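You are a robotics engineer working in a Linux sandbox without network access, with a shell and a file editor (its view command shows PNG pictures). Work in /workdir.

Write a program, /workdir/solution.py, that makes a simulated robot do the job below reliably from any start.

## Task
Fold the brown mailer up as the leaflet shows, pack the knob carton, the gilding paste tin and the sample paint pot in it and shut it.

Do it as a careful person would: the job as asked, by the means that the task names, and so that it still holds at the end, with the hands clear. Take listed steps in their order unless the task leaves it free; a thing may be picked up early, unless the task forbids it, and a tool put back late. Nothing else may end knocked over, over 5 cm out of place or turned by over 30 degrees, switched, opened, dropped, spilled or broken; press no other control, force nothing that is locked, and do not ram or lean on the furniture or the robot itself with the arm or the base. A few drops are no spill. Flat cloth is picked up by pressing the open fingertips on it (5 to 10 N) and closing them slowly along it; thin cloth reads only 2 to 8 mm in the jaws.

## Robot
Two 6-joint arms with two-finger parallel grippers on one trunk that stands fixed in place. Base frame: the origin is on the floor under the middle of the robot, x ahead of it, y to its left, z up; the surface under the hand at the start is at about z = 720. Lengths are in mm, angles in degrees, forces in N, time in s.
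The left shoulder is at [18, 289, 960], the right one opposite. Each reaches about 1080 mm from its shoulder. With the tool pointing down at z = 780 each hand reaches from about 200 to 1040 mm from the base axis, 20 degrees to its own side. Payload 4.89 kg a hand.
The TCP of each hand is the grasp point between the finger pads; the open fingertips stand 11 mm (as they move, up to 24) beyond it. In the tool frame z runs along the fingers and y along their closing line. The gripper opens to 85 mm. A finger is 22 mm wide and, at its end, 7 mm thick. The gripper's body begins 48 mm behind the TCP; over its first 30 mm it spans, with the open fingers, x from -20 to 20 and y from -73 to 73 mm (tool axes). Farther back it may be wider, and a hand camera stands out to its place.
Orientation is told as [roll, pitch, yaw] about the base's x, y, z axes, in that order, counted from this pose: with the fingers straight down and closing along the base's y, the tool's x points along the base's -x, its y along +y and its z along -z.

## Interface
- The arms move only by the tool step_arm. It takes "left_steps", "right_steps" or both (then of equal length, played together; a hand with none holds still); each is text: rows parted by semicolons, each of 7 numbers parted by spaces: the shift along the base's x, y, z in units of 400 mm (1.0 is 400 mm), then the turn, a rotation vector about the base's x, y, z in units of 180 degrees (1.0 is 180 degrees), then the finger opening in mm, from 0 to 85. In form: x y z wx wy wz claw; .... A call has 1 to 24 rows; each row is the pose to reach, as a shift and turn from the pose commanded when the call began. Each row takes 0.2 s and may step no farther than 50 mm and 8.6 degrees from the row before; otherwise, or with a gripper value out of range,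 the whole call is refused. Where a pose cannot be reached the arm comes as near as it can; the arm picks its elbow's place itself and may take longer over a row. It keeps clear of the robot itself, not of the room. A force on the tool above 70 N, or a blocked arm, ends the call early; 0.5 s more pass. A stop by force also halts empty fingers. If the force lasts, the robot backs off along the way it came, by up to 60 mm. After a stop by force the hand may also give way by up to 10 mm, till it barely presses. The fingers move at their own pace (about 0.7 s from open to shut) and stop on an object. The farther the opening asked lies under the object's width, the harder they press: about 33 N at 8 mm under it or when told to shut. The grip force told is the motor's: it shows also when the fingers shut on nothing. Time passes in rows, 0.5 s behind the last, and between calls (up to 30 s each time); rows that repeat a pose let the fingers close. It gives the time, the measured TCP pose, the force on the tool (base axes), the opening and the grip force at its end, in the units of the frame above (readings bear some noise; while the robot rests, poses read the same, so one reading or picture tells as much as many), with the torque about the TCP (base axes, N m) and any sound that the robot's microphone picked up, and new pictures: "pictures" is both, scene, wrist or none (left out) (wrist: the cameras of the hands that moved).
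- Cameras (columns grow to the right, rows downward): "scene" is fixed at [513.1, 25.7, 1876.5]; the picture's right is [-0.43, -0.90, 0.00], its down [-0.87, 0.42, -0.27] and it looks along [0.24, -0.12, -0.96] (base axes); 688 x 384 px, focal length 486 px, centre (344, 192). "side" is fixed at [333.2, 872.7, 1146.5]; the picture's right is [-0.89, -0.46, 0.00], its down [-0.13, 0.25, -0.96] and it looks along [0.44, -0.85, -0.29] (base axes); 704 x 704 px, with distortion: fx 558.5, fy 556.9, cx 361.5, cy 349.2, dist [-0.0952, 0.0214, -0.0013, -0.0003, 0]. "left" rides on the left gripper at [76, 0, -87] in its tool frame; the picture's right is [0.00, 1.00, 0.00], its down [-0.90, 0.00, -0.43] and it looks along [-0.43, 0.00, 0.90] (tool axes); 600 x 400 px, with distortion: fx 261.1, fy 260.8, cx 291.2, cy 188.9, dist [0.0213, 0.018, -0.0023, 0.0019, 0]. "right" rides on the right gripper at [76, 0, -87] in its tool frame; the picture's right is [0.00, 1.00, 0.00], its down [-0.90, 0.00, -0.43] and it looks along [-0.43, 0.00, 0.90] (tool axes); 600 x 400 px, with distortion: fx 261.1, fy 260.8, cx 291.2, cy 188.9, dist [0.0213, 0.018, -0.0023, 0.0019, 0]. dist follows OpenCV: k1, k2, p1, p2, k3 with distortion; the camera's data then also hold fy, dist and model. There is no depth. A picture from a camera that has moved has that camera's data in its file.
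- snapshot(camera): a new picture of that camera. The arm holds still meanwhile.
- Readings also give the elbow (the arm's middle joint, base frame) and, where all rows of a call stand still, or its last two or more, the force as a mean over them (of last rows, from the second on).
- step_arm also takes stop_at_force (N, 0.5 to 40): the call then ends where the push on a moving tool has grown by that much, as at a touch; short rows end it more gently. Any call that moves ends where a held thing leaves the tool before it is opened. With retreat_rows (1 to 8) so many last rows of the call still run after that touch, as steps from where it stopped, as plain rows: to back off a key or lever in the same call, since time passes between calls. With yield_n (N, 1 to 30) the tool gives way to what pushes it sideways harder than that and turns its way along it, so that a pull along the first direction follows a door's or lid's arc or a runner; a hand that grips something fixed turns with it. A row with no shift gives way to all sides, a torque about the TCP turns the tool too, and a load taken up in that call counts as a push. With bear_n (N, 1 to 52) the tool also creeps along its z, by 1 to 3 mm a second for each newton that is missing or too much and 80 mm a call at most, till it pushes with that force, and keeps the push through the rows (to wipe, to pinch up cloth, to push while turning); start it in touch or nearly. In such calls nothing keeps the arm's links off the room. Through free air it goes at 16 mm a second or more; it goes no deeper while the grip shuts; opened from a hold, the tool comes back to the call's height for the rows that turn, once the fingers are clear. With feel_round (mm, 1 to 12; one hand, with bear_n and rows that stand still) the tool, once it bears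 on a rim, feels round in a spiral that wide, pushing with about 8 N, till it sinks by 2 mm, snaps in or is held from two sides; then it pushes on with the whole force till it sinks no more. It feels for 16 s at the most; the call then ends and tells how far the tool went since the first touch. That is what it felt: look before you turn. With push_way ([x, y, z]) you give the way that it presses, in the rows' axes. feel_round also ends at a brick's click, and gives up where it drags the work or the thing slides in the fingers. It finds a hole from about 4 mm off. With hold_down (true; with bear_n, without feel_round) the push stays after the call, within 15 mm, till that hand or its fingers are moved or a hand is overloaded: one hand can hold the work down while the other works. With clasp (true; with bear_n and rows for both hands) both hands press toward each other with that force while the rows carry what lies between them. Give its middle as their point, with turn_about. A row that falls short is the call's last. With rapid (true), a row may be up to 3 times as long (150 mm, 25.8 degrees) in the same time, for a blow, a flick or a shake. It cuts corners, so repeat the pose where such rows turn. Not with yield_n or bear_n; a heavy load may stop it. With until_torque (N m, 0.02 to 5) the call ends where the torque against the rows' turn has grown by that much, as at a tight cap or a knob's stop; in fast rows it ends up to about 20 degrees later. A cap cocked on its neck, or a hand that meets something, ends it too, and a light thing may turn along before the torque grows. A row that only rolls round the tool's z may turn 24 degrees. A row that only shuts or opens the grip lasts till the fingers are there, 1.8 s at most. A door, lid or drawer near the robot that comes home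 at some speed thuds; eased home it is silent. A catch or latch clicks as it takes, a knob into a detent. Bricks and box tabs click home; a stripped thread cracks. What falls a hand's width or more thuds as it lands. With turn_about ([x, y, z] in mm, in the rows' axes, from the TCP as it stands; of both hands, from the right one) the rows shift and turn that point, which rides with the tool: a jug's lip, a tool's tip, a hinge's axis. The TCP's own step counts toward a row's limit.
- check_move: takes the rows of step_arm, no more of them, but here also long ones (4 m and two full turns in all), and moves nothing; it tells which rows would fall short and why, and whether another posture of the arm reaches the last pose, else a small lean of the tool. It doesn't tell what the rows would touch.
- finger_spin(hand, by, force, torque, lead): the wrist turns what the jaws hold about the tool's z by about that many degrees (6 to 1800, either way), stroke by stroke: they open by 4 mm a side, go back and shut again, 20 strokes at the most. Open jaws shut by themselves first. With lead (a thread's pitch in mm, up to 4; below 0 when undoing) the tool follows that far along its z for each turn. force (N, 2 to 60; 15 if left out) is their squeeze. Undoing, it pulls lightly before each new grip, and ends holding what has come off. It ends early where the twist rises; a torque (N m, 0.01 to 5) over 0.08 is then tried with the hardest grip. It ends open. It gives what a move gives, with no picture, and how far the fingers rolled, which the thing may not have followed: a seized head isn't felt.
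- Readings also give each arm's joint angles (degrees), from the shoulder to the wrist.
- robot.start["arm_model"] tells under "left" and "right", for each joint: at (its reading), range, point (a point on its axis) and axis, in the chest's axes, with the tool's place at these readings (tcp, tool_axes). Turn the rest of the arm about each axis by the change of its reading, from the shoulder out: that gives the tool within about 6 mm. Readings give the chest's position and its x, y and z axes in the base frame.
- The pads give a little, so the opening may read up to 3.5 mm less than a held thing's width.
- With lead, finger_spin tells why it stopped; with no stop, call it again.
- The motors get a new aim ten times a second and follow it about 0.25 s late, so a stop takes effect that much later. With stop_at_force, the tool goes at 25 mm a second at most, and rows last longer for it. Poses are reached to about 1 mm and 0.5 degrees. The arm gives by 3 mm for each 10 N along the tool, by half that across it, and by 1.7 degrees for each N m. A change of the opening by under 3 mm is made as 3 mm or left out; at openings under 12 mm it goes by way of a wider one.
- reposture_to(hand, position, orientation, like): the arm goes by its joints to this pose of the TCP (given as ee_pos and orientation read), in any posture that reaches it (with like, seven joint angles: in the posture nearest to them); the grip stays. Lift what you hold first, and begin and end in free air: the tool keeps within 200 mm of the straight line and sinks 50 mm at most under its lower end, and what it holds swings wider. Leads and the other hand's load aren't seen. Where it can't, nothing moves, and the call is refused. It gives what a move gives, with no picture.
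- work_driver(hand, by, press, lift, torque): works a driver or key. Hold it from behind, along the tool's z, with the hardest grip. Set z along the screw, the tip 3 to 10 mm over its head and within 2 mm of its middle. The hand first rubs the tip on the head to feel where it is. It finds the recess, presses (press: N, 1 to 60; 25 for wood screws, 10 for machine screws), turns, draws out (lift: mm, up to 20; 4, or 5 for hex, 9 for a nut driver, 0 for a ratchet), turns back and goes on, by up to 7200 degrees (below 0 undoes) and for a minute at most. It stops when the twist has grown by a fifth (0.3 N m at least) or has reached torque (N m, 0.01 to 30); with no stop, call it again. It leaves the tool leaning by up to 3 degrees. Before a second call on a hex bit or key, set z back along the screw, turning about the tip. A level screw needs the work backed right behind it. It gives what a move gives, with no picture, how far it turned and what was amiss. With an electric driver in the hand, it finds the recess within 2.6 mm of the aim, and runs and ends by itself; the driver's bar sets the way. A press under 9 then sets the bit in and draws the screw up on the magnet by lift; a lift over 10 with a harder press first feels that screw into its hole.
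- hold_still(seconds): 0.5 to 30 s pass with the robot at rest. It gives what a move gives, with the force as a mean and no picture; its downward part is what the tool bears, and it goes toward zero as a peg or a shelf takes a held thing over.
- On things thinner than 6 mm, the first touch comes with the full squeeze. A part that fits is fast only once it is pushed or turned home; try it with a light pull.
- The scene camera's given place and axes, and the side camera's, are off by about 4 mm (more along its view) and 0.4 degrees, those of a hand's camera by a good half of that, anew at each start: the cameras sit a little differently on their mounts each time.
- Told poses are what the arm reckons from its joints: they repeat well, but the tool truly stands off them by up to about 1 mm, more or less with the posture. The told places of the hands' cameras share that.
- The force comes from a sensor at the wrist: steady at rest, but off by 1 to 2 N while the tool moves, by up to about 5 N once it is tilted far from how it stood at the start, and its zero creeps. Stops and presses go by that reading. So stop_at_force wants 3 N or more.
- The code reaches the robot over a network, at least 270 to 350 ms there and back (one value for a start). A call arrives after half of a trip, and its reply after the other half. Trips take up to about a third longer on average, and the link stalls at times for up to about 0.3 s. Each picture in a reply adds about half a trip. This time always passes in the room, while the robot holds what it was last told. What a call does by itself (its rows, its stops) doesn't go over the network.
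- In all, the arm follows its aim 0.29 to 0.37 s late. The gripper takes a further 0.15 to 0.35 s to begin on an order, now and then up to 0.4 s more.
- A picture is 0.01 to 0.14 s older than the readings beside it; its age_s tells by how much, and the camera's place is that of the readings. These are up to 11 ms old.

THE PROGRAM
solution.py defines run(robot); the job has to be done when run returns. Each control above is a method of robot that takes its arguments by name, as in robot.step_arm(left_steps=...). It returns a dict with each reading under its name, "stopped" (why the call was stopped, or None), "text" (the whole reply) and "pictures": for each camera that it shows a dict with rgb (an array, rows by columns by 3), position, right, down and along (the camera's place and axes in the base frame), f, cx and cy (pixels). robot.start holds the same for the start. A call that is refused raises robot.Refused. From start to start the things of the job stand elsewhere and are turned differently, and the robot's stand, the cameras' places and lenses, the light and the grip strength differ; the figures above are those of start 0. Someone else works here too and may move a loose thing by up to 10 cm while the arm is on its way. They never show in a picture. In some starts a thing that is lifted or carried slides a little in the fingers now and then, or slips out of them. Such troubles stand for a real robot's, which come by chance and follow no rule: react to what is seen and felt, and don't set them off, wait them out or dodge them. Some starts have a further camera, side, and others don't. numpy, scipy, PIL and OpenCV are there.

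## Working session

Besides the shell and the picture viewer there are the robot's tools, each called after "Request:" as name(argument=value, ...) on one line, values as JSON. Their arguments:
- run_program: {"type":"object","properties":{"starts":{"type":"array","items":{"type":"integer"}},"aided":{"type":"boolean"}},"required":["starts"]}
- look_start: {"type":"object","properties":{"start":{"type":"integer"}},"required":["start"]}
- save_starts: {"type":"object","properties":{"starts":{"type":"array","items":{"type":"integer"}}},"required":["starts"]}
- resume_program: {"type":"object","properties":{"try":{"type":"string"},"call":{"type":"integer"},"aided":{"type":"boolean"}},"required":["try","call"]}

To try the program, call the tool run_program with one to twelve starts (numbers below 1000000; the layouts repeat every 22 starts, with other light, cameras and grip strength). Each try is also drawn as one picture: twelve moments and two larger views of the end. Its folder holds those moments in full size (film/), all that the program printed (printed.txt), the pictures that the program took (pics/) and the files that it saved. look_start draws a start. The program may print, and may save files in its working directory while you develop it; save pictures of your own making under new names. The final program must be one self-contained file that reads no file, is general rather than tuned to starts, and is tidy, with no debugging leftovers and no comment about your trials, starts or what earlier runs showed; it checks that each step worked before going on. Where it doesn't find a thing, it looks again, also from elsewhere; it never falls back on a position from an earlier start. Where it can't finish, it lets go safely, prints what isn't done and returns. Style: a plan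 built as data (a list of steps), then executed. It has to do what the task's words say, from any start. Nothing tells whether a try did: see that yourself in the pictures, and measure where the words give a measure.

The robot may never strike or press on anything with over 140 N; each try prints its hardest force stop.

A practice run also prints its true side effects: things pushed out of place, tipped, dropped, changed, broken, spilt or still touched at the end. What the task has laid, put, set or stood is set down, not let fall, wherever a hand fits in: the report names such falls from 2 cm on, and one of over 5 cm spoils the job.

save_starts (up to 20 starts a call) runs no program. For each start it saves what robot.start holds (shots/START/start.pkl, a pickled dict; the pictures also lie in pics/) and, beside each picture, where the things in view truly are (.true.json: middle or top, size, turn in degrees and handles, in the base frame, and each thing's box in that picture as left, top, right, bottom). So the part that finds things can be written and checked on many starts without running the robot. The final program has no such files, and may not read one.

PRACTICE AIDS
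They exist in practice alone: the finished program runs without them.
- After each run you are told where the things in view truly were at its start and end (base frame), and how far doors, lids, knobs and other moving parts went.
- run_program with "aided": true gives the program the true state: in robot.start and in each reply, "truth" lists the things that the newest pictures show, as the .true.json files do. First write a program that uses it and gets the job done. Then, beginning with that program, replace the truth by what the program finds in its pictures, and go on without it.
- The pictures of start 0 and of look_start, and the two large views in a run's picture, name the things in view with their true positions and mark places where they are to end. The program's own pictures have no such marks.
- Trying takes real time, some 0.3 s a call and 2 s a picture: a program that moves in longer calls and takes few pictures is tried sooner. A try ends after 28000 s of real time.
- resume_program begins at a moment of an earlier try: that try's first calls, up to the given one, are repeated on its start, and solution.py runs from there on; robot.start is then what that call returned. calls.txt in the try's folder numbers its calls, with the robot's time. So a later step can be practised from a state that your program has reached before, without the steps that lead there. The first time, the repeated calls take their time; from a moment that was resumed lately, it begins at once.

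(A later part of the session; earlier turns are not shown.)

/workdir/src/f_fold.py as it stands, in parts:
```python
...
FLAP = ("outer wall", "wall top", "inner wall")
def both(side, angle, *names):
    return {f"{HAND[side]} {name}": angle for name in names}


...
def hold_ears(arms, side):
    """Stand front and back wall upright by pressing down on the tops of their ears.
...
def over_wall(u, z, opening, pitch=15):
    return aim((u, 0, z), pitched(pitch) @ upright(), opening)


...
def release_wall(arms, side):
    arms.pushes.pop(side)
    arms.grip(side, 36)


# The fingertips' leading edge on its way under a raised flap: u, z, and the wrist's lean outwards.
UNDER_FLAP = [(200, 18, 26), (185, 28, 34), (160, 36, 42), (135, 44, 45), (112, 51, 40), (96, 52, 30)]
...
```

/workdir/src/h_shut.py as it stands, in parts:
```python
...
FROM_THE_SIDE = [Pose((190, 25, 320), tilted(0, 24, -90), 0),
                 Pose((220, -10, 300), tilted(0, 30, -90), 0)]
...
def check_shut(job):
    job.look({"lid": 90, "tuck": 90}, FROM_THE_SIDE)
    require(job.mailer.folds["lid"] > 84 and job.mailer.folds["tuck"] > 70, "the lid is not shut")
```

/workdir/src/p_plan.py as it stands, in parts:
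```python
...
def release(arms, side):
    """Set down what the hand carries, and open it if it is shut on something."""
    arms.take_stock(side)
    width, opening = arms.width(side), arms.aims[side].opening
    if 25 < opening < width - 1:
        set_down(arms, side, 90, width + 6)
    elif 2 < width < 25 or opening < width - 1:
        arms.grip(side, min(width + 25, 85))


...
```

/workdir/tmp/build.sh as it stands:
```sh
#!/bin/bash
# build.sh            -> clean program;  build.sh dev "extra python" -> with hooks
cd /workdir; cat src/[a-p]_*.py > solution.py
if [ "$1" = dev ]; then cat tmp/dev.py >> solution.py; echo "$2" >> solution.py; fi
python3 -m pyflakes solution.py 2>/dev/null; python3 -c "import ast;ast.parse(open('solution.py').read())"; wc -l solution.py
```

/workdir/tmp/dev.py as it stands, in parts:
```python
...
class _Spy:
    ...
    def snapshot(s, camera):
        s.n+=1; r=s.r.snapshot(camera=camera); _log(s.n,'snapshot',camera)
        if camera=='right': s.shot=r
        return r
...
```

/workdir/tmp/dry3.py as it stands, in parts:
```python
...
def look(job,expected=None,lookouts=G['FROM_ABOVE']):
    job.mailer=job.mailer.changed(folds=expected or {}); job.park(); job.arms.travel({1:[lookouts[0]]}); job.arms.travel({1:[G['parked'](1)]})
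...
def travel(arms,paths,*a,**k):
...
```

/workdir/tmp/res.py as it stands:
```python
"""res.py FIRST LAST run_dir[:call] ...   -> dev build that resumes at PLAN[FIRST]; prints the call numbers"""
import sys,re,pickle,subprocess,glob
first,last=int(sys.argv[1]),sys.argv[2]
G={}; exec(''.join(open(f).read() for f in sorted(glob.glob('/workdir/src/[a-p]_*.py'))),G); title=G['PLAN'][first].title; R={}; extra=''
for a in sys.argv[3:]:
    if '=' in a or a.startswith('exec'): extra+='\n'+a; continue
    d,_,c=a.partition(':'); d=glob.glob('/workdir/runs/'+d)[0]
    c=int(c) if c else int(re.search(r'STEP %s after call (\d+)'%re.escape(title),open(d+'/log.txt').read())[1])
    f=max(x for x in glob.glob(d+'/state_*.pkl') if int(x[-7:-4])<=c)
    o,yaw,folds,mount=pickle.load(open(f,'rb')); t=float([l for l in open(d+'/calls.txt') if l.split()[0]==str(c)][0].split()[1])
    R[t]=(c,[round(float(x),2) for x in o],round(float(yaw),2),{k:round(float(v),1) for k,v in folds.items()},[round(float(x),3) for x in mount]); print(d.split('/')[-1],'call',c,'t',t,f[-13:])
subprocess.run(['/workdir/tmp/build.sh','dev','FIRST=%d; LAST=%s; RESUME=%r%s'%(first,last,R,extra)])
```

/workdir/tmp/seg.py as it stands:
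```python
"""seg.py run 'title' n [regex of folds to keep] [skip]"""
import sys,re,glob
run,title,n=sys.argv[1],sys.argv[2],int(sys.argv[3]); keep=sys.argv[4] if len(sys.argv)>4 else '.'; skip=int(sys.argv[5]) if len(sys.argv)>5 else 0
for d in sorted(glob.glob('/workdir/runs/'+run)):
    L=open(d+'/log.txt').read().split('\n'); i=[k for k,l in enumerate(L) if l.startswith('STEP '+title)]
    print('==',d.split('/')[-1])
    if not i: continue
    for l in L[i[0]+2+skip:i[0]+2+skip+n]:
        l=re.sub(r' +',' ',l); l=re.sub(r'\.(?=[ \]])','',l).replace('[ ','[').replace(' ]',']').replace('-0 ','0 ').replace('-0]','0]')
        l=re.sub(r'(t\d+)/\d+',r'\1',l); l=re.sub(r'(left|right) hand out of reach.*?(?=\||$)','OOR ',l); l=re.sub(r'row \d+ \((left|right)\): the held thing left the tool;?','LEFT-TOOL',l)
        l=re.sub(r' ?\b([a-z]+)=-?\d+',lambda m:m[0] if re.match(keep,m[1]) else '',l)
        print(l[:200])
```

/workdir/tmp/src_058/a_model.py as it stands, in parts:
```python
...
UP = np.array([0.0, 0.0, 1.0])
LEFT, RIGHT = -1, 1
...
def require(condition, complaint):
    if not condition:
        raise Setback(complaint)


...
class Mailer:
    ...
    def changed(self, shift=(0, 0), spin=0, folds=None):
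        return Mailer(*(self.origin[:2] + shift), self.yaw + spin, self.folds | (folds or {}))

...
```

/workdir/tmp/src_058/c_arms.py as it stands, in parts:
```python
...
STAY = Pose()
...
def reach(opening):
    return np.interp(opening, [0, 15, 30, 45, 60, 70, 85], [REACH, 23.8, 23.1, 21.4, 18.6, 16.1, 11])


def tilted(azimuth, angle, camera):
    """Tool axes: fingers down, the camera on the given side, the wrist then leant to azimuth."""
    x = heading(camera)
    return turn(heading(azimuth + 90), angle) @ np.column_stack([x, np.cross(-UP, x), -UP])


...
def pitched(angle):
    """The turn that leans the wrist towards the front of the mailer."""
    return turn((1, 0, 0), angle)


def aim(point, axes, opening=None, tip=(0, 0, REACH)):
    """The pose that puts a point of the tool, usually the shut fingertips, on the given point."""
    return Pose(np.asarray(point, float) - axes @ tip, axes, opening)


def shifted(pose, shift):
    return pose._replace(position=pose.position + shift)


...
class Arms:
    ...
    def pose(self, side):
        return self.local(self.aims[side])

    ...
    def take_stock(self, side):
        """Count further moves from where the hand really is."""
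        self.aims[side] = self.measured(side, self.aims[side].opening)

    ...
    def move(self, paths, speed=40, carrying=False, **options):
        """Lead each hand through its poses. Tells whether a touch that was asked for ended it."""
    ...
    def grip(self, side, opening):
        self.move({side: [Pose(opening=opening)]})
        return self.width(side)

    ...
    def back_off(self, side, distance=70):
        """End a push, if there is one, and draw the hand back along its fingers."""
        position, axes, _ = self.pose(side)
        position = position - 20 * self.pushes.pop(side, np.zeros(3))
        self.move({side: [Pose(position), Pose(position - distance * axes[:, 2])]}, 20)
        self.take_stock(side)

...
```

View /workdir/runs/063_start115/film.png

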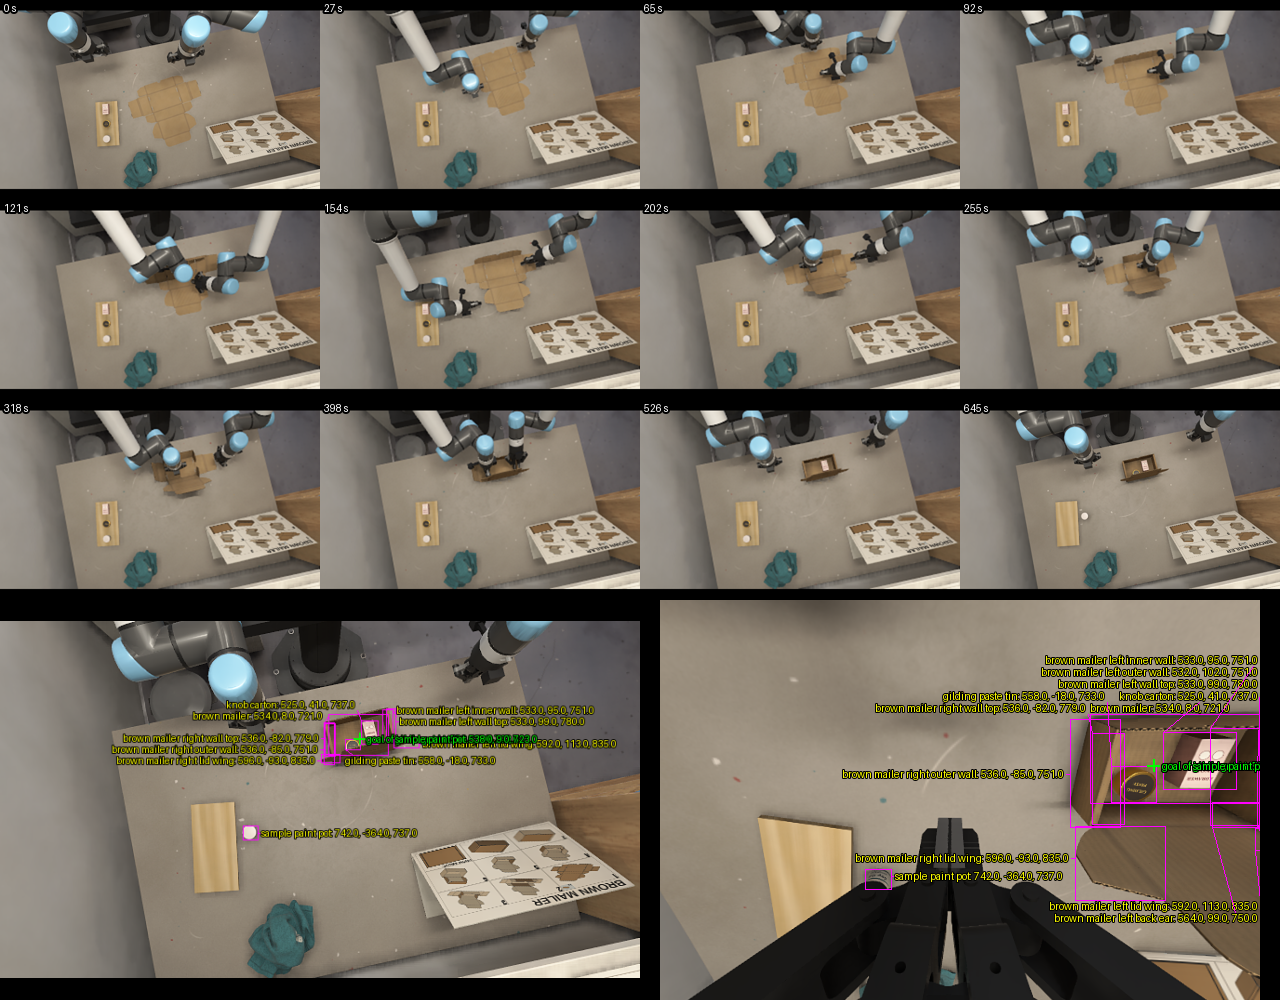

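```bash
cd /workdir && cp -r src tmp/src_063 && python3 - <<'E'
s=open('src/f_fold.py').read()
i=s.index("# The fingertips' leading edge on its way under a raised flap")
s=s[:i]+'''# The outer fingertip's u and z, the opening, and the wrist's lean outwards. The inner finger
# bends the flap over, while the outer one keeps the outer wall up against the ears.
RAISE = [(225, 22, 48, 48), (180, 30, 48, 48), (135, 36, 48, 48), (112, 44, 48, 48),
         (96, 47, 48, 46), (96, 47, 48, 30), (96, 46, 48, 15)]
ROLL = [(96, 45, 48, 3), (96, 40, 43, 0), (96, 28, 35, 0), (96, 17, 30, 0), (95.5, 13, 24, 0),
        (95, 13, 17, 0)]


def roll_wall(job, side):
    """Roll the flap over the ears, pinch it, and stroke it down until its tabs click in."""
    def astride(u, z, opening, lean):
        return aim((side * u, 5, z), pitched(15) @ tilted(0, side * lean, -90), opening,
                   (0, -side * opening / 2, reach(opening)))

    def press_ears(depth):
        if side == LEFT:
            arms.move({RIGHT: [shifted(on_ears, -depth * UP), STAY]}, 4)

    def pinched(opening):
        arms.move({side: [astride(95, 13, opening, 0)] * 4 + [astride(90, 13, 0, 0)]}, 8)
        return arms.grip(side, 0) < 12

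    arms, clicks = job.arms, job.arms.clicks
    on_ears = (hold_ears if side == LEFT else hold_wall)(arms, -side)
    arms.travel({side: [shifted(astride(*RAISE[0]), 80 * UP), astride(*RAISE[0])]})
    arms.move({side: [astride(*row) for row in RAISE]}, 12)
    press_ears(6)
    arms.move({side: [pose for row in ROLL for pose in (astride(*row), STAY, STAY)]}, 8)
    require(any(map(pinched, (11, 26, 26))), "the inner wall has not come down")
    for depth in (16, 5, 4):
        if arms.clicks == clicks:
            arms.move({side: [shifted(arms.pose(side), -depth * UP), STAY]}, 3)
    arms.move({side: [astride(90, 15, 0, 0)._replace(opening=40)] * 4}, 20)
    arms.travel({side: [over_wall(side * 90, 85, 40), over_wall(side * 90, 75, 0, 12),
                        STAY, STAY, over_wall(side * 90, 70, 0, 12)]})
    arms.move({side: [over_wall(side * 90, 50, 0, 12), STAY]}, 4)
    arms.back_off(side, 50)
    press_ears(-10)
    if side == RIGHT:
        release_wall(arms, LEFT)
    arms.back_off(-side)
    require(arms.clicks > clicks, "the tabs have not clicked in")
    job.mailer = job.mailer.changed(folds=both(side, 90, *FLAP, "front ear", "back ear"))
'''
s=s.replace("    arms.move({side: [astride(90, 15, 0, 0)._replace(opening=40)] * 4}, 20)\n","    arms.take_stock(side)\n    arms.grip(side, 40)\n")
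open('src/f_fold.py','w').write(s)
def sub(f,a,b):
    s=open(f).read(); assert s.count(a)==1,(f,a,s.count(a)); open(f,'w').write(s.replace(a,b))
sub('src/h_shut.py','''    job.look({"lid": 90, "tuck": 90}, FROM_THE_SIDE)
    require(job.mailer.folds["lid"] > 84 and job.mailer.folds["tuck"] > 70, "the lid is not shut")''','''    """A lid that was pressed home and whose tuck is not inside springs half open again."""
    job.look({"lid": 90, "tuck": 90}, FROM_THE_SIDE)
    require(job.mailer.folds["lid"] > 76, "the lid is not shut")''')
E
python3 tmp/dry3.py 8 | cut -c1-220 | head -24; grep -n "reach\|short" tmp/dry2.py | head
```

```text
roll the left wall in t=5 n=2
!!! call 12 {'left low': 714}
!!! call 13 {'left low': 709}
!!! call 14 {'left low': 705}
!!! call 15 {'left low': 706}
   travel 16 {(-1, 'low'): (-4, [-90, -3, 43], [5, 28, 12]), (-1, 'liw'): (2, [-90, -3, 43], [8, 46, -28])}
roll the right wall in t=60 n=23
!!! call 32 {'right low': 714}
!!! call 33 {'right low': 709}
!!! call 34 {'right low': 705}
!!! call 35 {'right low': 706}
   travel 36 {(1, 'row'): (-4, [90, -3, 43], [5, -28, 12]), (1, 'riw'): (2, [90, -3, 43], [8, -46, -28])}
pack the knob carton t=104 n=43
pack the gilding paste tin t=140 n=57
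!!! call 66 {'right low': 719}
pack the sample paint pot t=174 n=71
fold the lid's wings and tuck t=208 n=85
   travel 99 {(1, 'rlw'): (-2, [144, 58, 161], [8, 4, 21])}
shut the lid t=270 n=108
313.2 122
```

```bash
cd /workdir && python3 - <<'E'
def sub(f,a,b):
    s=open(f).read(); assert s.count(a)==1,(f,a,s.count(a)); open(f,'w').write(s.replace(a,b))
sub('src/f_fold.py',"    arms.take_stock(side)\n    arms.grip(side, 40)\n","    arms.grip(side, 40)\n")
E
tmp/build.sh dev "TRIES=2; LAST=10"
```

```text
1378 solution.py
```

Request:
run_program(starts=[113,116,117,118,115], aided=true)

```text
start 113: the program ran to its end; ended at 497 s after 186 calls; force stops 0; side effects: none; picture: runs/064_start113/film.png
truly, at the start (base frame, mm): brown mailer middle [692.0, -54.0, 721.0], turned -98.0 degrees; knob carton middle [873.0, -492.0, 743.0], turned 67.0 degrees; brown mailer inside top [696.0, -55.0, 723.0], turned -98.0 degrees; gilding paste tin middle [794.0, -460.0, 739.0], turned 67.0 degrees; sample paint pot middle [716.0, -427.0, 745.0], turned 67.0 degrees; brown mailer left front ear middle [624.0, 71.0, 721.0], turned to -0.0 degrees (shut 90.0, open 0.0); brown mailer front wall middle [607.0, -43.0, 721.0], turned to 0.0 degrees (shut 90.0, open 0.0); brown mailer left outer wall middle [708.0, 67.0, 721.0], turned to -0.0 degrees (shut 90.0, open 0.0); brown mailer left wall top middle [713.0, 99.0, 721.0], turned to 0.0 degrees (shut 90.0, open 0.0); brown mailer left inner wall middle [717.0, 131.0, 721.0], turned to 0.0 degrees (shut 90.0, open 0.0); brown mailer right front ear middle [593.0, -157.0, 721.0], turned to -0.0 degrees (shut 90.0, open 0.0); brown mailer left back ear middle [791.0, 48.0, 721.0], turned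 to 0.0 degrees (shut 90.0, open 0.0); order board middle [794.0, -460.0, 724.0], turned 67.0 degrees; brown mailer right outer wall middle [675.0, -176.0, 721.0], turned to -0.0 degrees (shut 90.0, open 0.0); brown mailer back wall middle [777.0, -66.0, 721.0], turned to -0.0 degrees (shut 90.0, open 0.0); brown mailer right wall top middle [671.0, -208.0, 721.0], turned to 0.0 degrees (shut 90.0, open 0.0)
truly, at the end (base frame, mm): brown mailer middle [558.0, 4.0, 721.0], turned -90.0 degrees; knob carton middle [873.0, -492.0, 743.0], turned 67.0 degrees; brown mailer inside top [562.0, 4.0, 723.0], turned -90.0 degrees; gilding paste tin middle [794.0, -460.0, 739.0], turned 67.0 degrees; sample paint pot middle [716.0, -427.0, 745.0], turned 67.0 degrees; brown mailer right inner wall middle [557.0, -154.0, 787.0], turned to 19.4 degrees (shut 90.0, open 0.0); brown mailer left inner wall middle [558.0, 119.0, 779.0], turned to 77.4 degrees (shut 90.0, open 0.0); brown mailer left wall top middle [558.0, 143.0, 762.0], turned to 34.0 degrees (shut 90.0, open 0.0); brown mailer right wall top middle [557.0, -137.0, 761.0], turned to 0.4 degrees (shut 90.0, open 0.0); brown mailer right lid wing middle [668.0, -100.0, 822.0], turned to -1.3 degrees (shut 90.0, open 0.0); brown mailer left lid wing middle [668.0, 107.0, 822.0], turned to -1.4 degrees (shut 90.0, open 0.0); brown mailer left front ear middle [516.0, 96.0, 756.0], turned to 85.6 degrees (shut 90.0, open 0.0); brown mailer right front ear middle [515.0, -88.0, 756.0], turned to 84.4 degrees (shut 90.0, open 0.0); brown mailer left outer wall middle [558.0, 120.0, 740.0], turned to 39.8 degrees (shut 90.0, open 0.0); brown mailer right outer wall middle [557.0, -112.0, 740.0], turned to 39.3 degrees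 (shut 90.0, open 0.0); brown mailer left back ear middle [605.0, 97.0, 757.0], turned to 83.4 degrees (shut 90.0, open 0.0)
truly, parts that move: brown mailer left front ear turns from 90 (shut) to 0 (open) degrees: -0 at the start, -0 to 165.4 on the way, 85.6 at the end; brown mailer front wall turns from 90 (shut) to 0 (open) degrees: 0 at the start, 0 to 132.1 on the way, 70.4 at the end; brown mailer left outer wall turns from 90 (shut) to 0 (open) degrees: -0 at the start, -0.1 to 92.8 on the way, 39.8 at the end; brown mailer left wall top turns from 90 (shut) to 0 (open) degrees: 0 at the start, -1.2 to 61.6 on the way, 34 at the end; brown mailer left inner wall turns from 90 (shut) to 0 (open) degrees: 0 at the start, 0 to 129.6 on the way, 77.4 at the end; brown mailer right front ear turns from 90 (shut) to 0 (open) degrees: -0 at the start, -0 to 163.9 on the way, 84.4 at the end; brown mailer left back ear turns from 90 (shut) to 0 (open) degrees: 0 at the start, -1.4 to 161.4 on the way, 83.4 at the end; brown mailer right outer wall turns from 90 (shut) to 0 (open) degrees: -0 at the start, -0 to 90.7 on the way, 39.3 at the end
lay the blank square
fold the front wall up
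start the back wall's crease
fold the back wall up
fold the right ears in
fold the left ears in
raise the right flap
raise the left flap
roll the left wall in
  setback: the inner wall has not come down
  check failed: not folded far enough: front wall, back wall
roll the left wall in
  setback: the tabs have not clicked in
  check failed: not folded far enough: left outer wall, front wall, back wall
Giving up (2 tries did not do it). Not done: roll the left wall in; roll the right wall in.
sim 497 real 912 calls 186

start 116: the program ran to its end; ended at 486 s after 185 calls; force stops 0; side effects: none; picture: runs/064_start116/film.png
truly, at the start (base frame, mm): brown mailer middle [714.0, -125.0, 721.0], turned -65.0 degrees; knob carton middle [800.0, -431.0, 743.0], turned 89.0 degrees; brown mailer inside top [717.0, -124.0, 723.0], turned -65.0 degrees; gilding paste tin middle [715.0, -429.0, 739.0], turned 89.0 degrees; sample paint pot middle [630.0, -428.0, 745.0], turned 89.0 degrees; brown mailer left front ear middle [589.0, -56.0, 721.0], turned to -0.0 degrees (shut 90.0, open 0.0); brown mailer left wall top middle [649.0, 16.0, 721.0], turned to 0.0 degrees (shut 90.0, open 0.0); brown mailer left inner wall middle [636.0, 44.0, 721.0], turned to 0.0 degrees (shut 90.0, open 0.0); brown mailer left outer wall middle [663.0, -14.0, 721.0], turned to -0.0 degrees (shut 90.0, open 0.0); brown mailer front wall middle [636.0, -161.0, 721.0], turned to 0.0 degrees (shut 90.0, open 0.0); brown mailer left back ear middle [742.0, 14.0, 721.0], turned to 0.0 degrees (shut 90.0, open 0.0); brown mailer back wall middle [792.0, -89.0, 721.0], turned to -0.0 degrees (shut 90.0, open 0.0); brown mailer left lid wing middle [826.0, 40.0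, 721.0], turned to 0.0 degrees (shut 90.0, open 0.0); brown mailer right front ear middle [685.0, -265.0, 721.0], turned to -0.0 degrees (shut 90.0, open 0.0); brown mailer right outer wall middle [765.0, -237.0, 721.0], turned to -0.0 degrees (shut 90.0, open 0.0); order board middle [715.0, -429.0, 724.0], turned 89.0 degrees
truly, at the end (base frame, mm): brown mailer middle [524.0, 16.0, 721.0], turned -91.0 degrees; knob carton middle [800.0, -431.0, 743.0], turned 89.0 degrees; brown mailer inside top [528.0, 16.0, 723.0], turned -91.0 degrees; gilding paste tin middle [715.0, -429.0, 739.0], turned 89.0 degrees; sample paint pot middle [630.0, -428.0, 745.0], turned 89.0 degrees; brown mailer right inner wall middle [520.0, -143.0, 786.0], turned to 20.1 degrees (shut 90.0, open 0.0); brown mailer left wall top middle [526.0, 147.0, 770.0], turned to 33.8 degrees (shut 90.0, open 0.0); brown mailer right wall top middle [521.0, -126.0, 760.0], turned to 0.3 degrees (shut 90.0, open 0.0); brown mailer left inner wall middle [526.0, 119.0, 781.0], turned to 79.7 degrees (shut 90.0, open 0.0); brown mailer right lid wing middle [628.0, -90.0, 824.0], turned to -1.3 degrees (shut 90.0, open 0.0); brown mailer left lid wing middle [632.0, 117.0, 824.0], turned to -1.4 degrees (shut 90.0, open 0.0); brown mailer left front ear middle [484.0, 109.0, 756.0], turned to 84.9 degrees (shut 90.0, open 0.0); brown mailer right front ear middle [480.0, -75.0, 756.0], turned to 85.0 degrees (shut 90.0, open 0.0); brown mailer left outer wall middle [526.0, 128.0, 744.0], turned to 50.2 degrees (shut 90.0, open 0.0); brown mailer right outer wall middle [521.0, -100.0, 740.0], turned to 38.5 degrees (shut 90.0, open 0.0); brown mailer left back ear middle [571.0, 107.0, 757.0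], turned to 84.4 degrees (shut 90.0, open 0.0)
truly, parts that move: brown mailer left front ear turns from 90 (shut) to 0 (open) degrees: -0 at the start, -0 to 164.5 on the way, 84.9 at the end; brown mailer left wall top turns from 90 (shut) to 0 (open) degrees: 0 at the start, -1.1 to 60.8 on the way, 33.8 at the end; brown mailer left inner wall turns from 90 (shut) to 0 (open) degrees: 0 at the start, 0 to 131.2 on the way, 79.7 at the end; brown mailer left outer wall turns from 90 (shut) to 0 (open) degrees: -0 at the start, -0.1 to 91.5 on the way, 50.2 at the end; brown mailer front wall turns from 90 (shut) to 0 (open) degrees: 0 at the start, 0 to 132.6 on the way, 71.2 at the end; brown mailer left back ear turns from 90 (shut) to 0 (open) degrees: 0 at the start, -1.4 to 161.1 on the way, 84.4 at the end; brown mailer back wall turns from 90 (shut) to 0 (open) degrees: -0 at the start, -0 to 92.4 on the way, 92.4 at the end; brown mailer left lid wing turns from 90 (shut) to 0 (open) degrees: 0 at the start, -4.7 to 0.3 on the way, -1.4 at the end
lay the blank square
fold the front wall up
start the back wall's crease
fold the back wall up
fold the right ears in
fold the left ears in
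raise the right flap
raise the left flap
roll the left wall in
  setback: the inner wall has not come down
  check failed: not folded far enough: left outer wall, front wall, back wall
roll the left wall in
  setback: the tabs have not clicked in
  check failed: not folded far enough: left outer wall, front wall, back wall
Giving up (2 tries did not do it). Not done: roll the left wall in; roll the right wall in.
sim 486 real 893 calls 185

start 117: the program ran to its end; ended at 478 s after 193 calls; force stops 0; side effects: none; picture: runs/064_start117/film.png
truly, at the start (base frame, mm): brown mailer middle [750.0, -121.0, 721.0], turned -68.0 degrees; knob carton middle [755.0, -556.0, 743.0], turned 19.0 degrees; brown mailer inside top [754.0, -120.0, 723.0], turned -68.0 degrees; gilding paste tin middle [728.0, -476.0, 739.0], turned 19.0 degrees; sample paint pot middle [700.0, -396.0, 745.0], turned 19.0 degrees; brown mailer left front ear middle [629.0, -46.0, 721.0], turned to -0.0 degrees (shut 90.0, open 0.0); brown mailer left wall top middle [692.0, 22.0, 721.0], turned to 0.0 degrees (shut 90.0, open 0.0); brown mailer left outer wall middle [704.0, -8.0, 721.0], turned to -0.0 degrees (shut 90.0, open 0.0); brown mailer left inner wall middle [680.0, 52.0, 721.0], turned to 0.0 degrees (shut 90.0, open 0.0); brown mailer front wall middle [671.0, -153.0, 721.0], turned to 0.0 degrees (shut 90.0, open 0.0); brown mailer left back ear middle [785.0, 17.0, 721.0], turned to 0.0 degrees (shut 90.0, open 0.0); brown mailer right front ear middle [715.0, -259.0, 721.0], turned to -0.0 degrees (shut 90.0, open 0.0); brown mailer back wall middle [829.0, -89.0, 721.0], turned to -0.0 degrees (shut 90.0, open 0.0); order board middle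 [728.0, -476.0, 724.0], turned 19.0 degrees; brown mailer right outer wall middle [796.0, -235.0, 721.0], turned to -0.0 degrees (shut 90.0, open 0.0); brown mailer left lid wing middle [869.0, 38.0, 721.0], turned to 0.0 degrees (shut 90.0, open 0.0)
truly, at the end (base frame, mm): brown mailer middle [539.0, 9.0, 721.0], turned -91.0 degrees; knob carton middle [755.0, -556.0, 743.0], turned 19.0 degrees; brown mailer inside top [543.0, 9.0, 723.0], turned -91.0 degrees; gilding paste tin middle [728.0, -476.0, 739.0], turned 19.0 degrees; sample paint pot middle [700.0, -396.0, 745.0], turned 19.0 degrees; brown mailer right inner wall middle [537.0, -146.0, 790.0], turned to 20.1 degrees (shut 90.0, open 0.0); brown mailer left wall top middle [540.0, 140.0, 769.0], turned to 33.9 degrees (shut 90.0, open 0.0); brown mailer right wall top middle [538.0, -130.0, 763.0], turned to 0.2 degrees (shut 90.0, open 0.0); brown mailer left inner wall middle [540.0, 113.0, 781.0], turned to 79.7 degrees (shut 90.0, open 0.0); brown mailer left lid wing middle [647.0, 111.0, 823.0], turned to -1.4 degrees (shut 90.0, open 0.0); brown mailer right lid wing middle [645.0, -96.0, 823.0], turned to -1.1 degrees (shut 90.0, open 0.0); brown mailer left front ear middle [497.0, 101.0, 756.0], turned to 85.4 degrees (shut 90.0, open 0.0); brown mailer left outer wall middle [540.0, 121.0, 744.0], turned to 49.5 degrees (shut 90.0, open 0.0); brown mailer right front ear middle [496.0, -83.0, 756.0], turned to 84.5 degrees (shut 90.0, open 0.0); brown mailer right outer wall middle [538.0, -106.0, 741.0], turned to 42.0 degrees (shut 90.0, open 0.0); brown mailer left back ear middle [586.0, 101.0, 757.0], turned to 83.1 degrees (shut 90.0, open 0.0)
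truly, parts that move: brown mailer left front ear turns from 90 (shut) to 0 (open) degrees: -0 at the start, -0 to 165.8 on the way, 85.4 at the end; brown mailer left wall top turns from 90 (shut) to 0 (open) degrees: 0 at the start, -1.6 to 61.2 on the way, 33.9 at the end; brown mailer left outer wall turns from 90 (shut) to 0 (open) degrees: -0 at the start, -0.1 to 93.4 on the way, 49.5 at the end; brown mailer left inner wall turns from 90 (shut) to 0 (open) degrees: 0 at the start, 0 to 130.3 on the way, 79.7 at the end; brown mailer front wall turns from 90 (shut) to 0 (open) degrees: 0 at the start, 0 to 131.6 on the way, 70.2 at the end; brown mailer left back ear turns from 90 (shut) to 0 (open) degrees: 0 at the start, -1.4 to 161.5 on the way, 83.1 at the end; brown mailer right front ear turns from 90 (shut) to 0 (open) degrees: -0 at the start, -0 to 164.6 on the way, 84.5 at the end; brown mailer back wall turns from 90 (shut) to 0 (open) degrees: -0 at the start, -0 to 92.4 on the way, 92.4 at the end
lay the blank square
fold the front wall up
start the back wall's crease
fold the back wall up
fold the right ears in
fold the left ears in
raise the right flap
raise the left flap
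roll the left wall in
  setback: the inner wall has not come down
  check failed: not folded far enough: front wall, back wall
roll the left wall in
  setback: the tabs have not clicked in
  check failed: not folded far enough: left outer wall, front wall, back wall
Giving up (2 tries did not do it). Not done: roll the left wall in; roll the right wall in.
sim 478 real 905 calls 193

start 118: the program ran to its end; ended at 496 s after 184 calls; force stops 0; side effects: none; picture: runs/064_start118/film.png
truly, at the start (base frame, mm): brown mailer middle [703.0, -149.0, 721.0], turned -129.0 degrees; knob carton middle [719.0, -485.0, 743.0], turned -90.0 degrees; brown mailer inside top [706.0, -152.0, 723.0], turned -129.0 degrees; gilding paste tin middle [804.0, -485.0, 739.0], turned -90.0 degrees; sample paint pot middle [889.0, -485.0, 745.0], turned -90.0 degrees; brown mailer front wall middle [637.0, -96.0, 721.0], turned to 0.0 degrees (shut 90.0, open 0.0); brown mailer left front ear middle [710.0, -7.0, 721.0], turned to -0.0 degrees (shut 90.0, open 0.0); brown mailer right inner wall middle [585.0, -294.0, 721.0], turned to 0.0 degrees (shut 90.0, open 0.0); brown mailer right wall top middle [605.0, -270.0, 721.0], turned to 0.0 degrees (shut 90.0, open 0.0); brown mailer right front ear middle [565.0, -185.0, 721.0], turned to -0.0 degrees (shut 90.0, open 0.0); brown mailer left outer wall middle [780.0, -55.0, 721.0], turned to -0.0 degrees (shut 90.0, open 0.0); brown mailer right outer wall middle [626.0, -244.0, 721.0], turned to -0.0 degrees (shut 90.0, open 0.0); brown mailer left wall top middle [801.0, -29.0, 721.0], turned to 0.0 degrees (shut 90.0, open 0.0); brown mailer left inner wall middle [821.0, -5.0, 721.0],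 turned to 0.0 degrees (shut 90.0, open 0.0); brown mailer right back ear middle [696.0, -292.0, 721.0], turned to 0.0 degrees (shut 90.0, open 0.0)
truly, at the end (base frame, mm): brown mailer middle [560.0, 16.0, 721.0], turned -94.0 degrees; knob carton middle [719.0, -485.0, 743.0], turned -90.0 degrees; brown mailer inside top [564.0, 15.0, 723.0], turned -94.0 degrees; gilding paste tin middle [804.0, -485.0, 739.0], turned -90.0 degrees; sample paint pot middle [889.0, -485.0, 745.0], turned -90.0 degrees; brown mailer right inner wall middle [550.0, -137.0, 792.0], turned to 20.3 degrees (shut 90.0, open 0.0); brown mailer left wall top middle [569.0, 146.0, 769.0], turned to 35.0 degrees (shut 90.0, open 0.0); brown mailer right wall top middle [551.0, -122.0, 764.0], turned to 0.2 degrees (shut 90.0, open 0.0); brown mailer left inner wall middle [567.0, 119.0, 781.0], turned to 78.8 degrees (shut 90.0, open 0.0); brown mailer left lid wing middle [668.0, 112.0, 826.0], turned to -1.4 degrees (shut 90.0, open 0.0); brown mailer right lid wing middle [654.0, -94.0, 826.0], turned to -1.4 degrees (shut 90.0, open 0.0); brown mailer left front ear middle [525.0, 111.0, 756.0], turned to 84.0 degrees (shut 90.0, open 0.0); brown mailer left outer wall middle [568.0, 128.0, 744.0], turned to 49.9 degrees (shut 90.0, open 0.0); brown mailer right front ear middle [513.0, -74.0, 756.0], turned to 84.9 degrees (shut 90.0, open 0.0); brown mailer right outer wall middle [553.0, -99.0, 742.0], turned to 43.6 degrees (shut 90.0, open 0.0); brown mailer left back ear middle [610.0, 105.0, 756.0], turned to 85.1 degrees (shut 90.0, open 0.0)
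truly, parts that move: brown mailer front wall turns from 90 (shut) to 0 (open) degrees: 0 at the start, 0 to 132.2 on the way, 71.1 at the end; brown mailer left front ear turns from 90 (shut) to 0 (open) degrees: -0 at the start, -0 to 162.8 on the way, 84 at the end; brown mailer right inner wall turns from 90 (shut) to 0 (open) degrees: 0 at the start, 0 to 52.1 on the way, 20.3 at the end; brown mailer right wall top turns from 90 (shut) to 0 (open) degrees: 0 at the start, -0.9 to 5.5 on the way, 0.2 at the end; brown mailer right front ear turns from 90 (shut) to 0 (open) degrees: -0 at the start, -0 to 163.7 on the way, 84.9 at the end; brown mailer left outer wall turns from 90 (shut) to 0 (open) degrees: -0 at the start, -0.1 to 91.7 on the way, 49.9 at the end; brown mailer right outer wall turns from 90 (shut) to 0 (open) degrees: -0 at the start, -0 to 91.9 on the way, 43.6 at the end; brown mailer left wall top turns from 90 (shut) to 0 (open) degrees: 0 at the start, -0.5 to 63.2 on the way, 35 at the end
lay the blank square
fold the front wall up
start the back wall's crease
fold the back wall up
fold the right ears in
fold the left ears in
raise the right flap
raise the left flap
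roll the left wall in
  setback: the inner wall has not come down
  check failed: not folded far enough: left outer wall, front wall, back wall
roll the left wall in
  setback: the tabs have not clicked in
  check failed: not folded far enough: left outer wall, front wall, back wall
Giving up (2 tries did not do it). Not done: roll the left wall in; roll the right wall in.
sim 496 real 905 calls 184

start 115: the program ran to its end; ended at 493 s after 180 calls; force stops 0; side effects: none; picture: runs/064_start115/film.png
truly, at the start (base frame, mm): brown mailer middle [692.0, -116.0, 721.0], turned -83.0 degrees; knob carton middle [680.0, -465.0, 743.0], turned -98.0 degrees; brown mailer inside top [696.0, -116.0, 723.0], turned -83.0 degrees; gilding paste tin middle [764.0, -477.0, 739.0], turned -98.0 degrees; sample paint pot middle [848.0, -489.0, 745.0], turned -98.0 degrees; brown mailer left front ear middle [595.0, -12.0, 721.0], turned to -0.0 degrees (shut 90.0, open 0.0); brown mailer left outer wall middle [678.0, 6.0, 721.0], turned to -0.0 degrees (shut 90.0, open 0.0); brown mailer left wall top middle [674.0, 38.0, 721.0], turned to 0.0 degrees (shut 90.0, open 0.0); brown mailer front wall middle [607.0, -126.0, 721.0], turned to 0.0 degrees (shut 90.0, open 0.0); brown mailer left inner wall middle [671.0, 69.0, 721.0], turned to 0.0 degrees (shut 90.0, open 0.0); brown mailer right front ear middle [621.0, -240.0, 721.0], turned to -0.0 degrees (shut 90.0, open 0.0); brown mailer left back ear middle [762.0, 7.0, 721.0], turned to 0.0 degrees (shut 90.0, open 0.0); brown mailer back wall middle [777.0, -106.0, 721.0], turned to -0.0 degrees (shut 90.0, open 0.0); brown mailer right inner wall middle [713.0, -302.0, 721.0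], turned to 0.0 degrees (shut 90.0, open 0.0); brown mailer right wall top middle [710.0, -270.0, 721.0], turned to 0.0 degrees (shut 90.0, open 0.0); brown mailer right outer wall middle [706.0, -238.0, 721.0], turned to -0.0 degrees (shut 90.0, open 0.0)
truly, at the end (base frame, mm): brown mailer middle [532.0, 4.0, 721.0], turned -91.0 degrees; knob carton middle [680.0, -465.0, 743.0], turned -98.0 degrees; brown mailer inside top [536.0, 4.0, 723.0], turned -91.0 degrees; gilding paste tin middle [764.0, -477.0, 739.0], turned -98.0 degrees; sample paint pot middle [848.0, -489.0, 745.0], turned -98.0 degrees; brown mailer right inner wall middle [530.0, -149.0, 792.0], turned to 19.7 degrees (shut 90.0, open 0.0); brown mailer left wall top middle [533.0, 135.0, 769.0], turned to 33.9 degrees (shut 90.0, open 0.0); brown mailer right wall top middle [530.0, -134.0, 764.0], turned to -0.0 degrees (shut 90.0, open 0.0); brown mailer left inner wall middle [533.0, 108.0, 780.0], turned to 80.3 degrees (shut 90.0, open 0.0); brown mailer left lid wing middle [639.0, 107.0, 824.0], turned to -1.4 degrees (shut 90.0, open 0.0); brown mailer right lid wing middle [637.0, -100.0, 824.0], turned to -1.0 degrees (shut 90.0, open 0.0); brown mailer left front ear middle [490.0, 97.0, 756.0], turned to 85.0 degrees (shut 90.0, open 0.0); brown mailer left outer wall middle [533.0, 116.0, 744.0], turned to 49.8 degrees (shut 90.0, open 0.0); brown mailer right front ear middle [489.0, -87.0, 756.0], turned to 85.2 degrees (shut 90.0, open 0.0); brown mailer right outer wall middle [531.0, -110.0, 742.0], turned to 43.6 degrees (shut 90.0, open 0.0); brown mailer left back ear middle [578.0, 96.0, 757.0], turned to 84.6 degrees (shut 90.0, open 0.0)
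truly, parts that move: brown mailer left front ear turns from 90 (shut) to 0 (open) degrees: -0 at the start, -0 to 163.2 on the way, 85 at the end; brown mailer left outer wall turns from 90 (shut) to 0 (open) degrees: -0 at the start, -0 to 92.9 on the way, 49.8 at the end; brown mailer left wall top turns from 90 (shut) to 0 (open) degrees: 0 at the start, -1.2 to 61.5 on the way, 33.9 at the end; brown mailer front wall turns from 90 (shut) to 0 (open) degrees: 0 at the start, 0 to 131.2 on the way, 70.9 at the end; brown mailer left inner wall turns from 90 (shut) to 0 (open) degrees: 0 at the start, 0 to 136.7 on the way, 80.3 at the end; brown mailer right front ear turns from 90 (shut) to 0 (open) degrees: -0 at the start, -0 to 164.6 on the way, 85.2 at the end; brown mailer left back ear turns from 90 (shut) to 0 (open) degrees: 0 at the start, -1.4 to 162.7 on the way, 84.6 at the end; brown mailer back wall turns from 90 (shut) to 0 (open) degrees: -0 at the start, -0 to 92.4 on the way, 92.4 at the end
lay the blank square
fold the front wall up
start the back wall's crease
fold the back wall up
fold the right ears in
fold the left ears in
raise the right flap
raise the left flap
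roll the left wall in
  setback: the inner wall has not come down
  check failed: not folded far enough: front wall, back wall
roll the left wall in
  setback: the tabs have not clicked in
  check failed: not folded far enough: front wall, back wall
Giving up (2 tries did not do it). Not done: roll the left wall in; roll the right wall in.
sim 493 real 940 calls 180
```

```bash
cd /workdir; python3 tmp/seg.py "064_start113" "roll the left" 42 '^(low|lwt|liw)$' 3 | cut -c1-150 | grep -vE '\[-?2[56][0-9]|snapshot' | sed 's/ R[FB]:[0-9]*//g'; python3 tmp/seg.py "064_start115" "roll the left" 12 '^(low|lwt|liw)$' 3 | cut -c1-150| sed 's/ R[FB]:[0-9]*//g'
```

```text
== 064_start113
136 t365 l [-224.4 -3.2 53.8] F[-1 1 1] w48.0/0 | [-0.2 -0.3] -0.2 low=44 liw=18
137 t371 l [-80.1 -1.6 72.8] F[-7 -1 2] w52.5/2 | [0 0] -0.2 low=90 lwt=14 liw=50 LF:91 LB:90
138 t374 r [88.4 0.9 61.8] F[1 -1 6] w23.5/0 | [2 -0.4] -0.8 low=90 lwt=16 liw=55 LF:91 LB:90
139 t379 l [-83 0 41.5] F[1 -1 3] w45.2/4 LEFT-TOOL | [1.6 -0.7] -0.5 low=86 lwt=16 liw=119 LF:90 LB:89
140 t381 l [-83.7 -0.2 41.7] F[1 -1 2] w45.2/4 LEFT-TOOL | [1.6 -0.7] -0.5 low=85 lwt=15 liw=119 LF:88 LB:87
141 t383 l [-84.1 -0.2 41.9] F[1 0 2] w45.2/4 LEFT-TOOL | [1.3 -0.7] -0.5 low=85 lwt=15 liw=119 LF:87 LB:85
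142 t385 l [-84.5 -0.2 41.9] F[6 1 13] w44.8/5 | [0.9 -0.7] -0.5 low=85 lwt=15 liw=119 LF:86 LB:85
143 t387 l [-86.8 0.2 41.8] F[2 0 2] w45.2/4 LEFT-TOOL | [-1.4 -0.3] -0.8 low=85 lwt=14 liw=119 LF:85 LB:86
144 t389 l [-87.3 0 41.9] F[2 0 1] w45.2/5 LEFT-TOOL | [-2.1 -0.6] -0.5 low=85 lwt=14 liw=119 LF:84 LB:85
145 t390 l [-87.5 0 41.7] F[8 2 12] w44.8/5 | [-2.1 -0.6] -0.5 low=85 lwt=14 liw=119 LF:84 LB:83
146 t391 l [-87.6 0 41.7] F[8 3 12] w44.8/6 | [-2.1 -0.6] -0.5 low=85 lwt=14 liw=119 LF:84 LB:83
147 t393 l [-87.6 -0.2 39.5] F[7 0 8] w44.8/5 | [-4.4 -0.9] -0.8 low=87 lwt=15 liw=124 LF:83 LB:83
148 t395 l [-87.6 -0.2 39.5] F[7 0 8] w44.8/5 | [-4.4 -0.9] -0.8 low=87 lwt=15 liw=124 LF:83 LB:83
149 t397 l [-87.7 -0.2 39.2] F[7 0 9] w44.5/5 | [-4.4 -0.9] -0.8 low=88 lwt=15 liw=125 LF:83 LB:83
150 t398 l [-87.8 -0.2 39.3] F[7 0 9] w44.8/5 | [-4.4 -0.9] -0.8 low=88 lwt=15 liw=124 LF:83 LB:83
## setback: the inner wall has not come down
151 t405 l [-87.7 -0.5 40.6] F[1 0 4] w75.2/1 | [-4.7 -0.9] -0.8 low=77 lwt=11 liw=109 LF:84 LB:83
152 t408 r [87.2 0.4 73.3] F[1 0 4] w47.2/0 | [-4.8 -1.9] -1.5 low=77 lwt=12 liw=109 LF:83 LB:83
153 t411 l [-90 -19.1 103.2] F[1 0 0] w69.5/0 | [-4.8 -1.9] -1.5 low=51 lwt=8 liw=74 LF:82 LB:79
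154 t413 r [88 -11.1 138.3] F[0 -1 -1] w46.0/0 | [-4.8 -1.9] -1.5 low=51 lwt=8 liw=74 LF:70 LB:64
156 t420 r [-0.8 -20.2 250] F[0 -1 0] w0.0/18 | [-4.8 -1.8] -1.3 low=51 lwt=8 liw=74 LF:70 LB:64
 LOOK look c158 [558 2.4] -89.4 share 0.78 low=77 lwt=10 liw=10
 TRUE err [1 0.3] 0.18 low=51 lwt=8 liw=74
## check failed: not folded far enough: front wall, back wall
## roll the left wall in
159 t427 r [94 0.3 80.8] F[0 0 0] w84.8/0 | [-0.9 -0.4] -0.3 lwt=8 liw=74
160 t433 r [88.5 1.4 69.6] F[1 0 6] w32.8/0 | [-0.7 -0.3] -0.5 liw=73
161 t437 r [88.1 1.1 61.1] F[2 -1 27] w24.5/3 | [-0.7 -0.6] -0.4 liw=73
162 t440 l [-224.3 -3.4 52.7] F[0 1 0] w48.0/0 | [-0.8 -0.6] -0.4 low=49 lwt=8 liw=73
163 t445 l [-78.9 -1.6 72.5] F[-3 1 1] w48.8/1 | [-0.6 -0.7] -0.3 low=88 lwt=10 liw=98 LF:92 LB:91
164 t448 r [88.7 -0.3 62.2] F[0 0 5] w23.5/0 | [-0.6 -0.7] -0.3 low=88 lwt=10 liw=98 LF:90 LB:91
165 t453 l [-85.9 -1.1 35.8] F[4 1 1] w18.8/8 | [-0.9 -0.3] -0.9 low=90 lwt=38 liw=130 LF:90 LB:91
166 t455 l [-91.3 -1 35.2] F[-4 -1 0] w10.0/27 | [-1.6 -0.3] -0.9 low=91 lwt=54 liw=125 LF:90 LB:91
167 t456 l [-91.4 -1.1 35.2] F[-4 0 0] w9.2/24 | [-1.6 -0.3] -0.9 low=90 lwt=57 liw=122 LF:90 LB:91
168 t458 l [-91.3 -1.2 34.6] F[-8 -8 36] w9.2/25 | [-1.6 -0.3] -0.9 low=90 lwt=60 liw=120 LF:90 LB:90
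169 t460 l [-91.4 -0.3 30.8] F[-8 -8 37] w9.5/26 | [-1.6 -0.3] -0.9 low=90 lwt=61 liw=119 LF:90 LB:90
170 t462 l [-91.1 -0.2 29.6] F[-9 -8 45] w9.5/25 | [-1.6 -0.3] -0.9 low=90 lwt=62 liw=118 LF:90 LB:90
171 t464 l [-91.1 0 29.8] F[1 0 0] w40.5/1 | [-1.6 -0.3] -0.9 low=89 lwt=49 liw=113 LF:90 LB:91
172 t467 l [-89.6 -5 93.3] F[0 0 0] w0.0/20 | [-1.7 -0.5] -0.6 lwt=34 liw=84 LF:92 LB:91
== 064_start115
134 t363 l [-224.4 -3.2 53.3] F[-1 1 0] w48.0/0 | [-0.7 0] -0.0 low=44 liw=20
135 t368 l [-81.5 -1.5 73.3] F[-12 0 3] w51.5/4 | [-0.9 0] -0.0 low=90 lwt=13 liw=52 LF:92 LB:91
136 t370 r [88 0.5 61.7] F[1 1 7] w23.0/0 | [1.8 -0.4] -0.4 low=90 lwt=13 liw=53 LF:91 LB:91
137 t373 l [-76.2 -0.1 63.1] F[-3 -1 2] w38.1/4 LEFT-TOOL | [6.5 -0.5] -0.3 low=90 lwt=7 liw=86 LB:90 LF:90
138 t376 l [-80.5 0.5 47.7] F[11 1 25] w35.8/17 | [6.5 -0.5] -0.3 low=89 lwt=5 liw=137 LB:89 LF:90
139 t383 l [-85.7 1.1 48.8] F[7 -1 30] w35.8/17 | [6.5 -0.5] -0.3 low=84 lwt=4 liw=124 LB:89 LF:90
140 t384 l [-85.8 1.1 48.8] F[7 -1 30] w35.8/17 | [6.5 -0.5] -0.3 low=84 lwt=4 liw=123 LB:89 LF:90
141 t387 l [-84.4 0.8 48.7] F[10 -2 30] w36.5/18 | [6.5 -0.5] -0.3 low=85 lwt=4 liw=127 LB:89 LF:90
142 t388 l [-85.1 0.8 48.5] F[9 -2 30] w35.8/17 | [6.5 -0.5] -0.3 low=85 lwt=4 liw=126 LB:89 LF:90
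143 t391 l [-84.3 0.8 48.7] F[11 -1 30] w36.5/18 | [6.1 -0.8] -0.7 low=85 lwt=4 liw=127 LB:89 LF:90
144 t392 l [-84.7 0.8 48.8] F[10 -1 30] w35.8/18 | [6.1 -0.8] -0.7 low=85 lwt=4 liw=126 LB:89 LF:90
## setback: the inner wall has not come down
```

```bash
cd /workdir && ls runs/064_start11*/pics/000_side.png; cat > tmp/x1.py <<'E'
def AFTER(job):
    arms, side = job.arms, LEFT
    def astride(u, z, opening, lean):
        return aim((side * u, 5, z), pitched(15) @ tilted(0, side * lean, -90), opening, (0, -side * opening / 2, reach(opening)))
    hold_ears(arms, RIGHT)
    arms.travel({side: [shifted(astride(*RAISE[0]), 80 * UP), astride(*RAISE[0])]})
    rows=[(180, 30, 48, 48), (157,33,48,48),(135, 36, 48, 48), (112, 44, 48, 48),(96, 47, 48, 46),(96, 47, 48, 38), (96, 47, 48, 30),(96, 47, 48, 22), (96, 46, 48, 15)]
    for row in rows:
        arms.move({side: [astride(*row)]}, 12); arms.robot.snapshot(camera='side')
E
python3 tmp/res.py 8 8 064_start115 "exec('''$(cat tmp/x1.py)''')"
```

```text
runs/064_start113/pics/000_side.png
runs/064_start115/pics/000_side.png
runs/064_start116/pics/000_side.png
runs/064_start117/pics/000_side.png
runs/064_start118/pics/000_side.png
1387 solution.py
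064_start115 call 130 t 346.9 state_130.pkl
```

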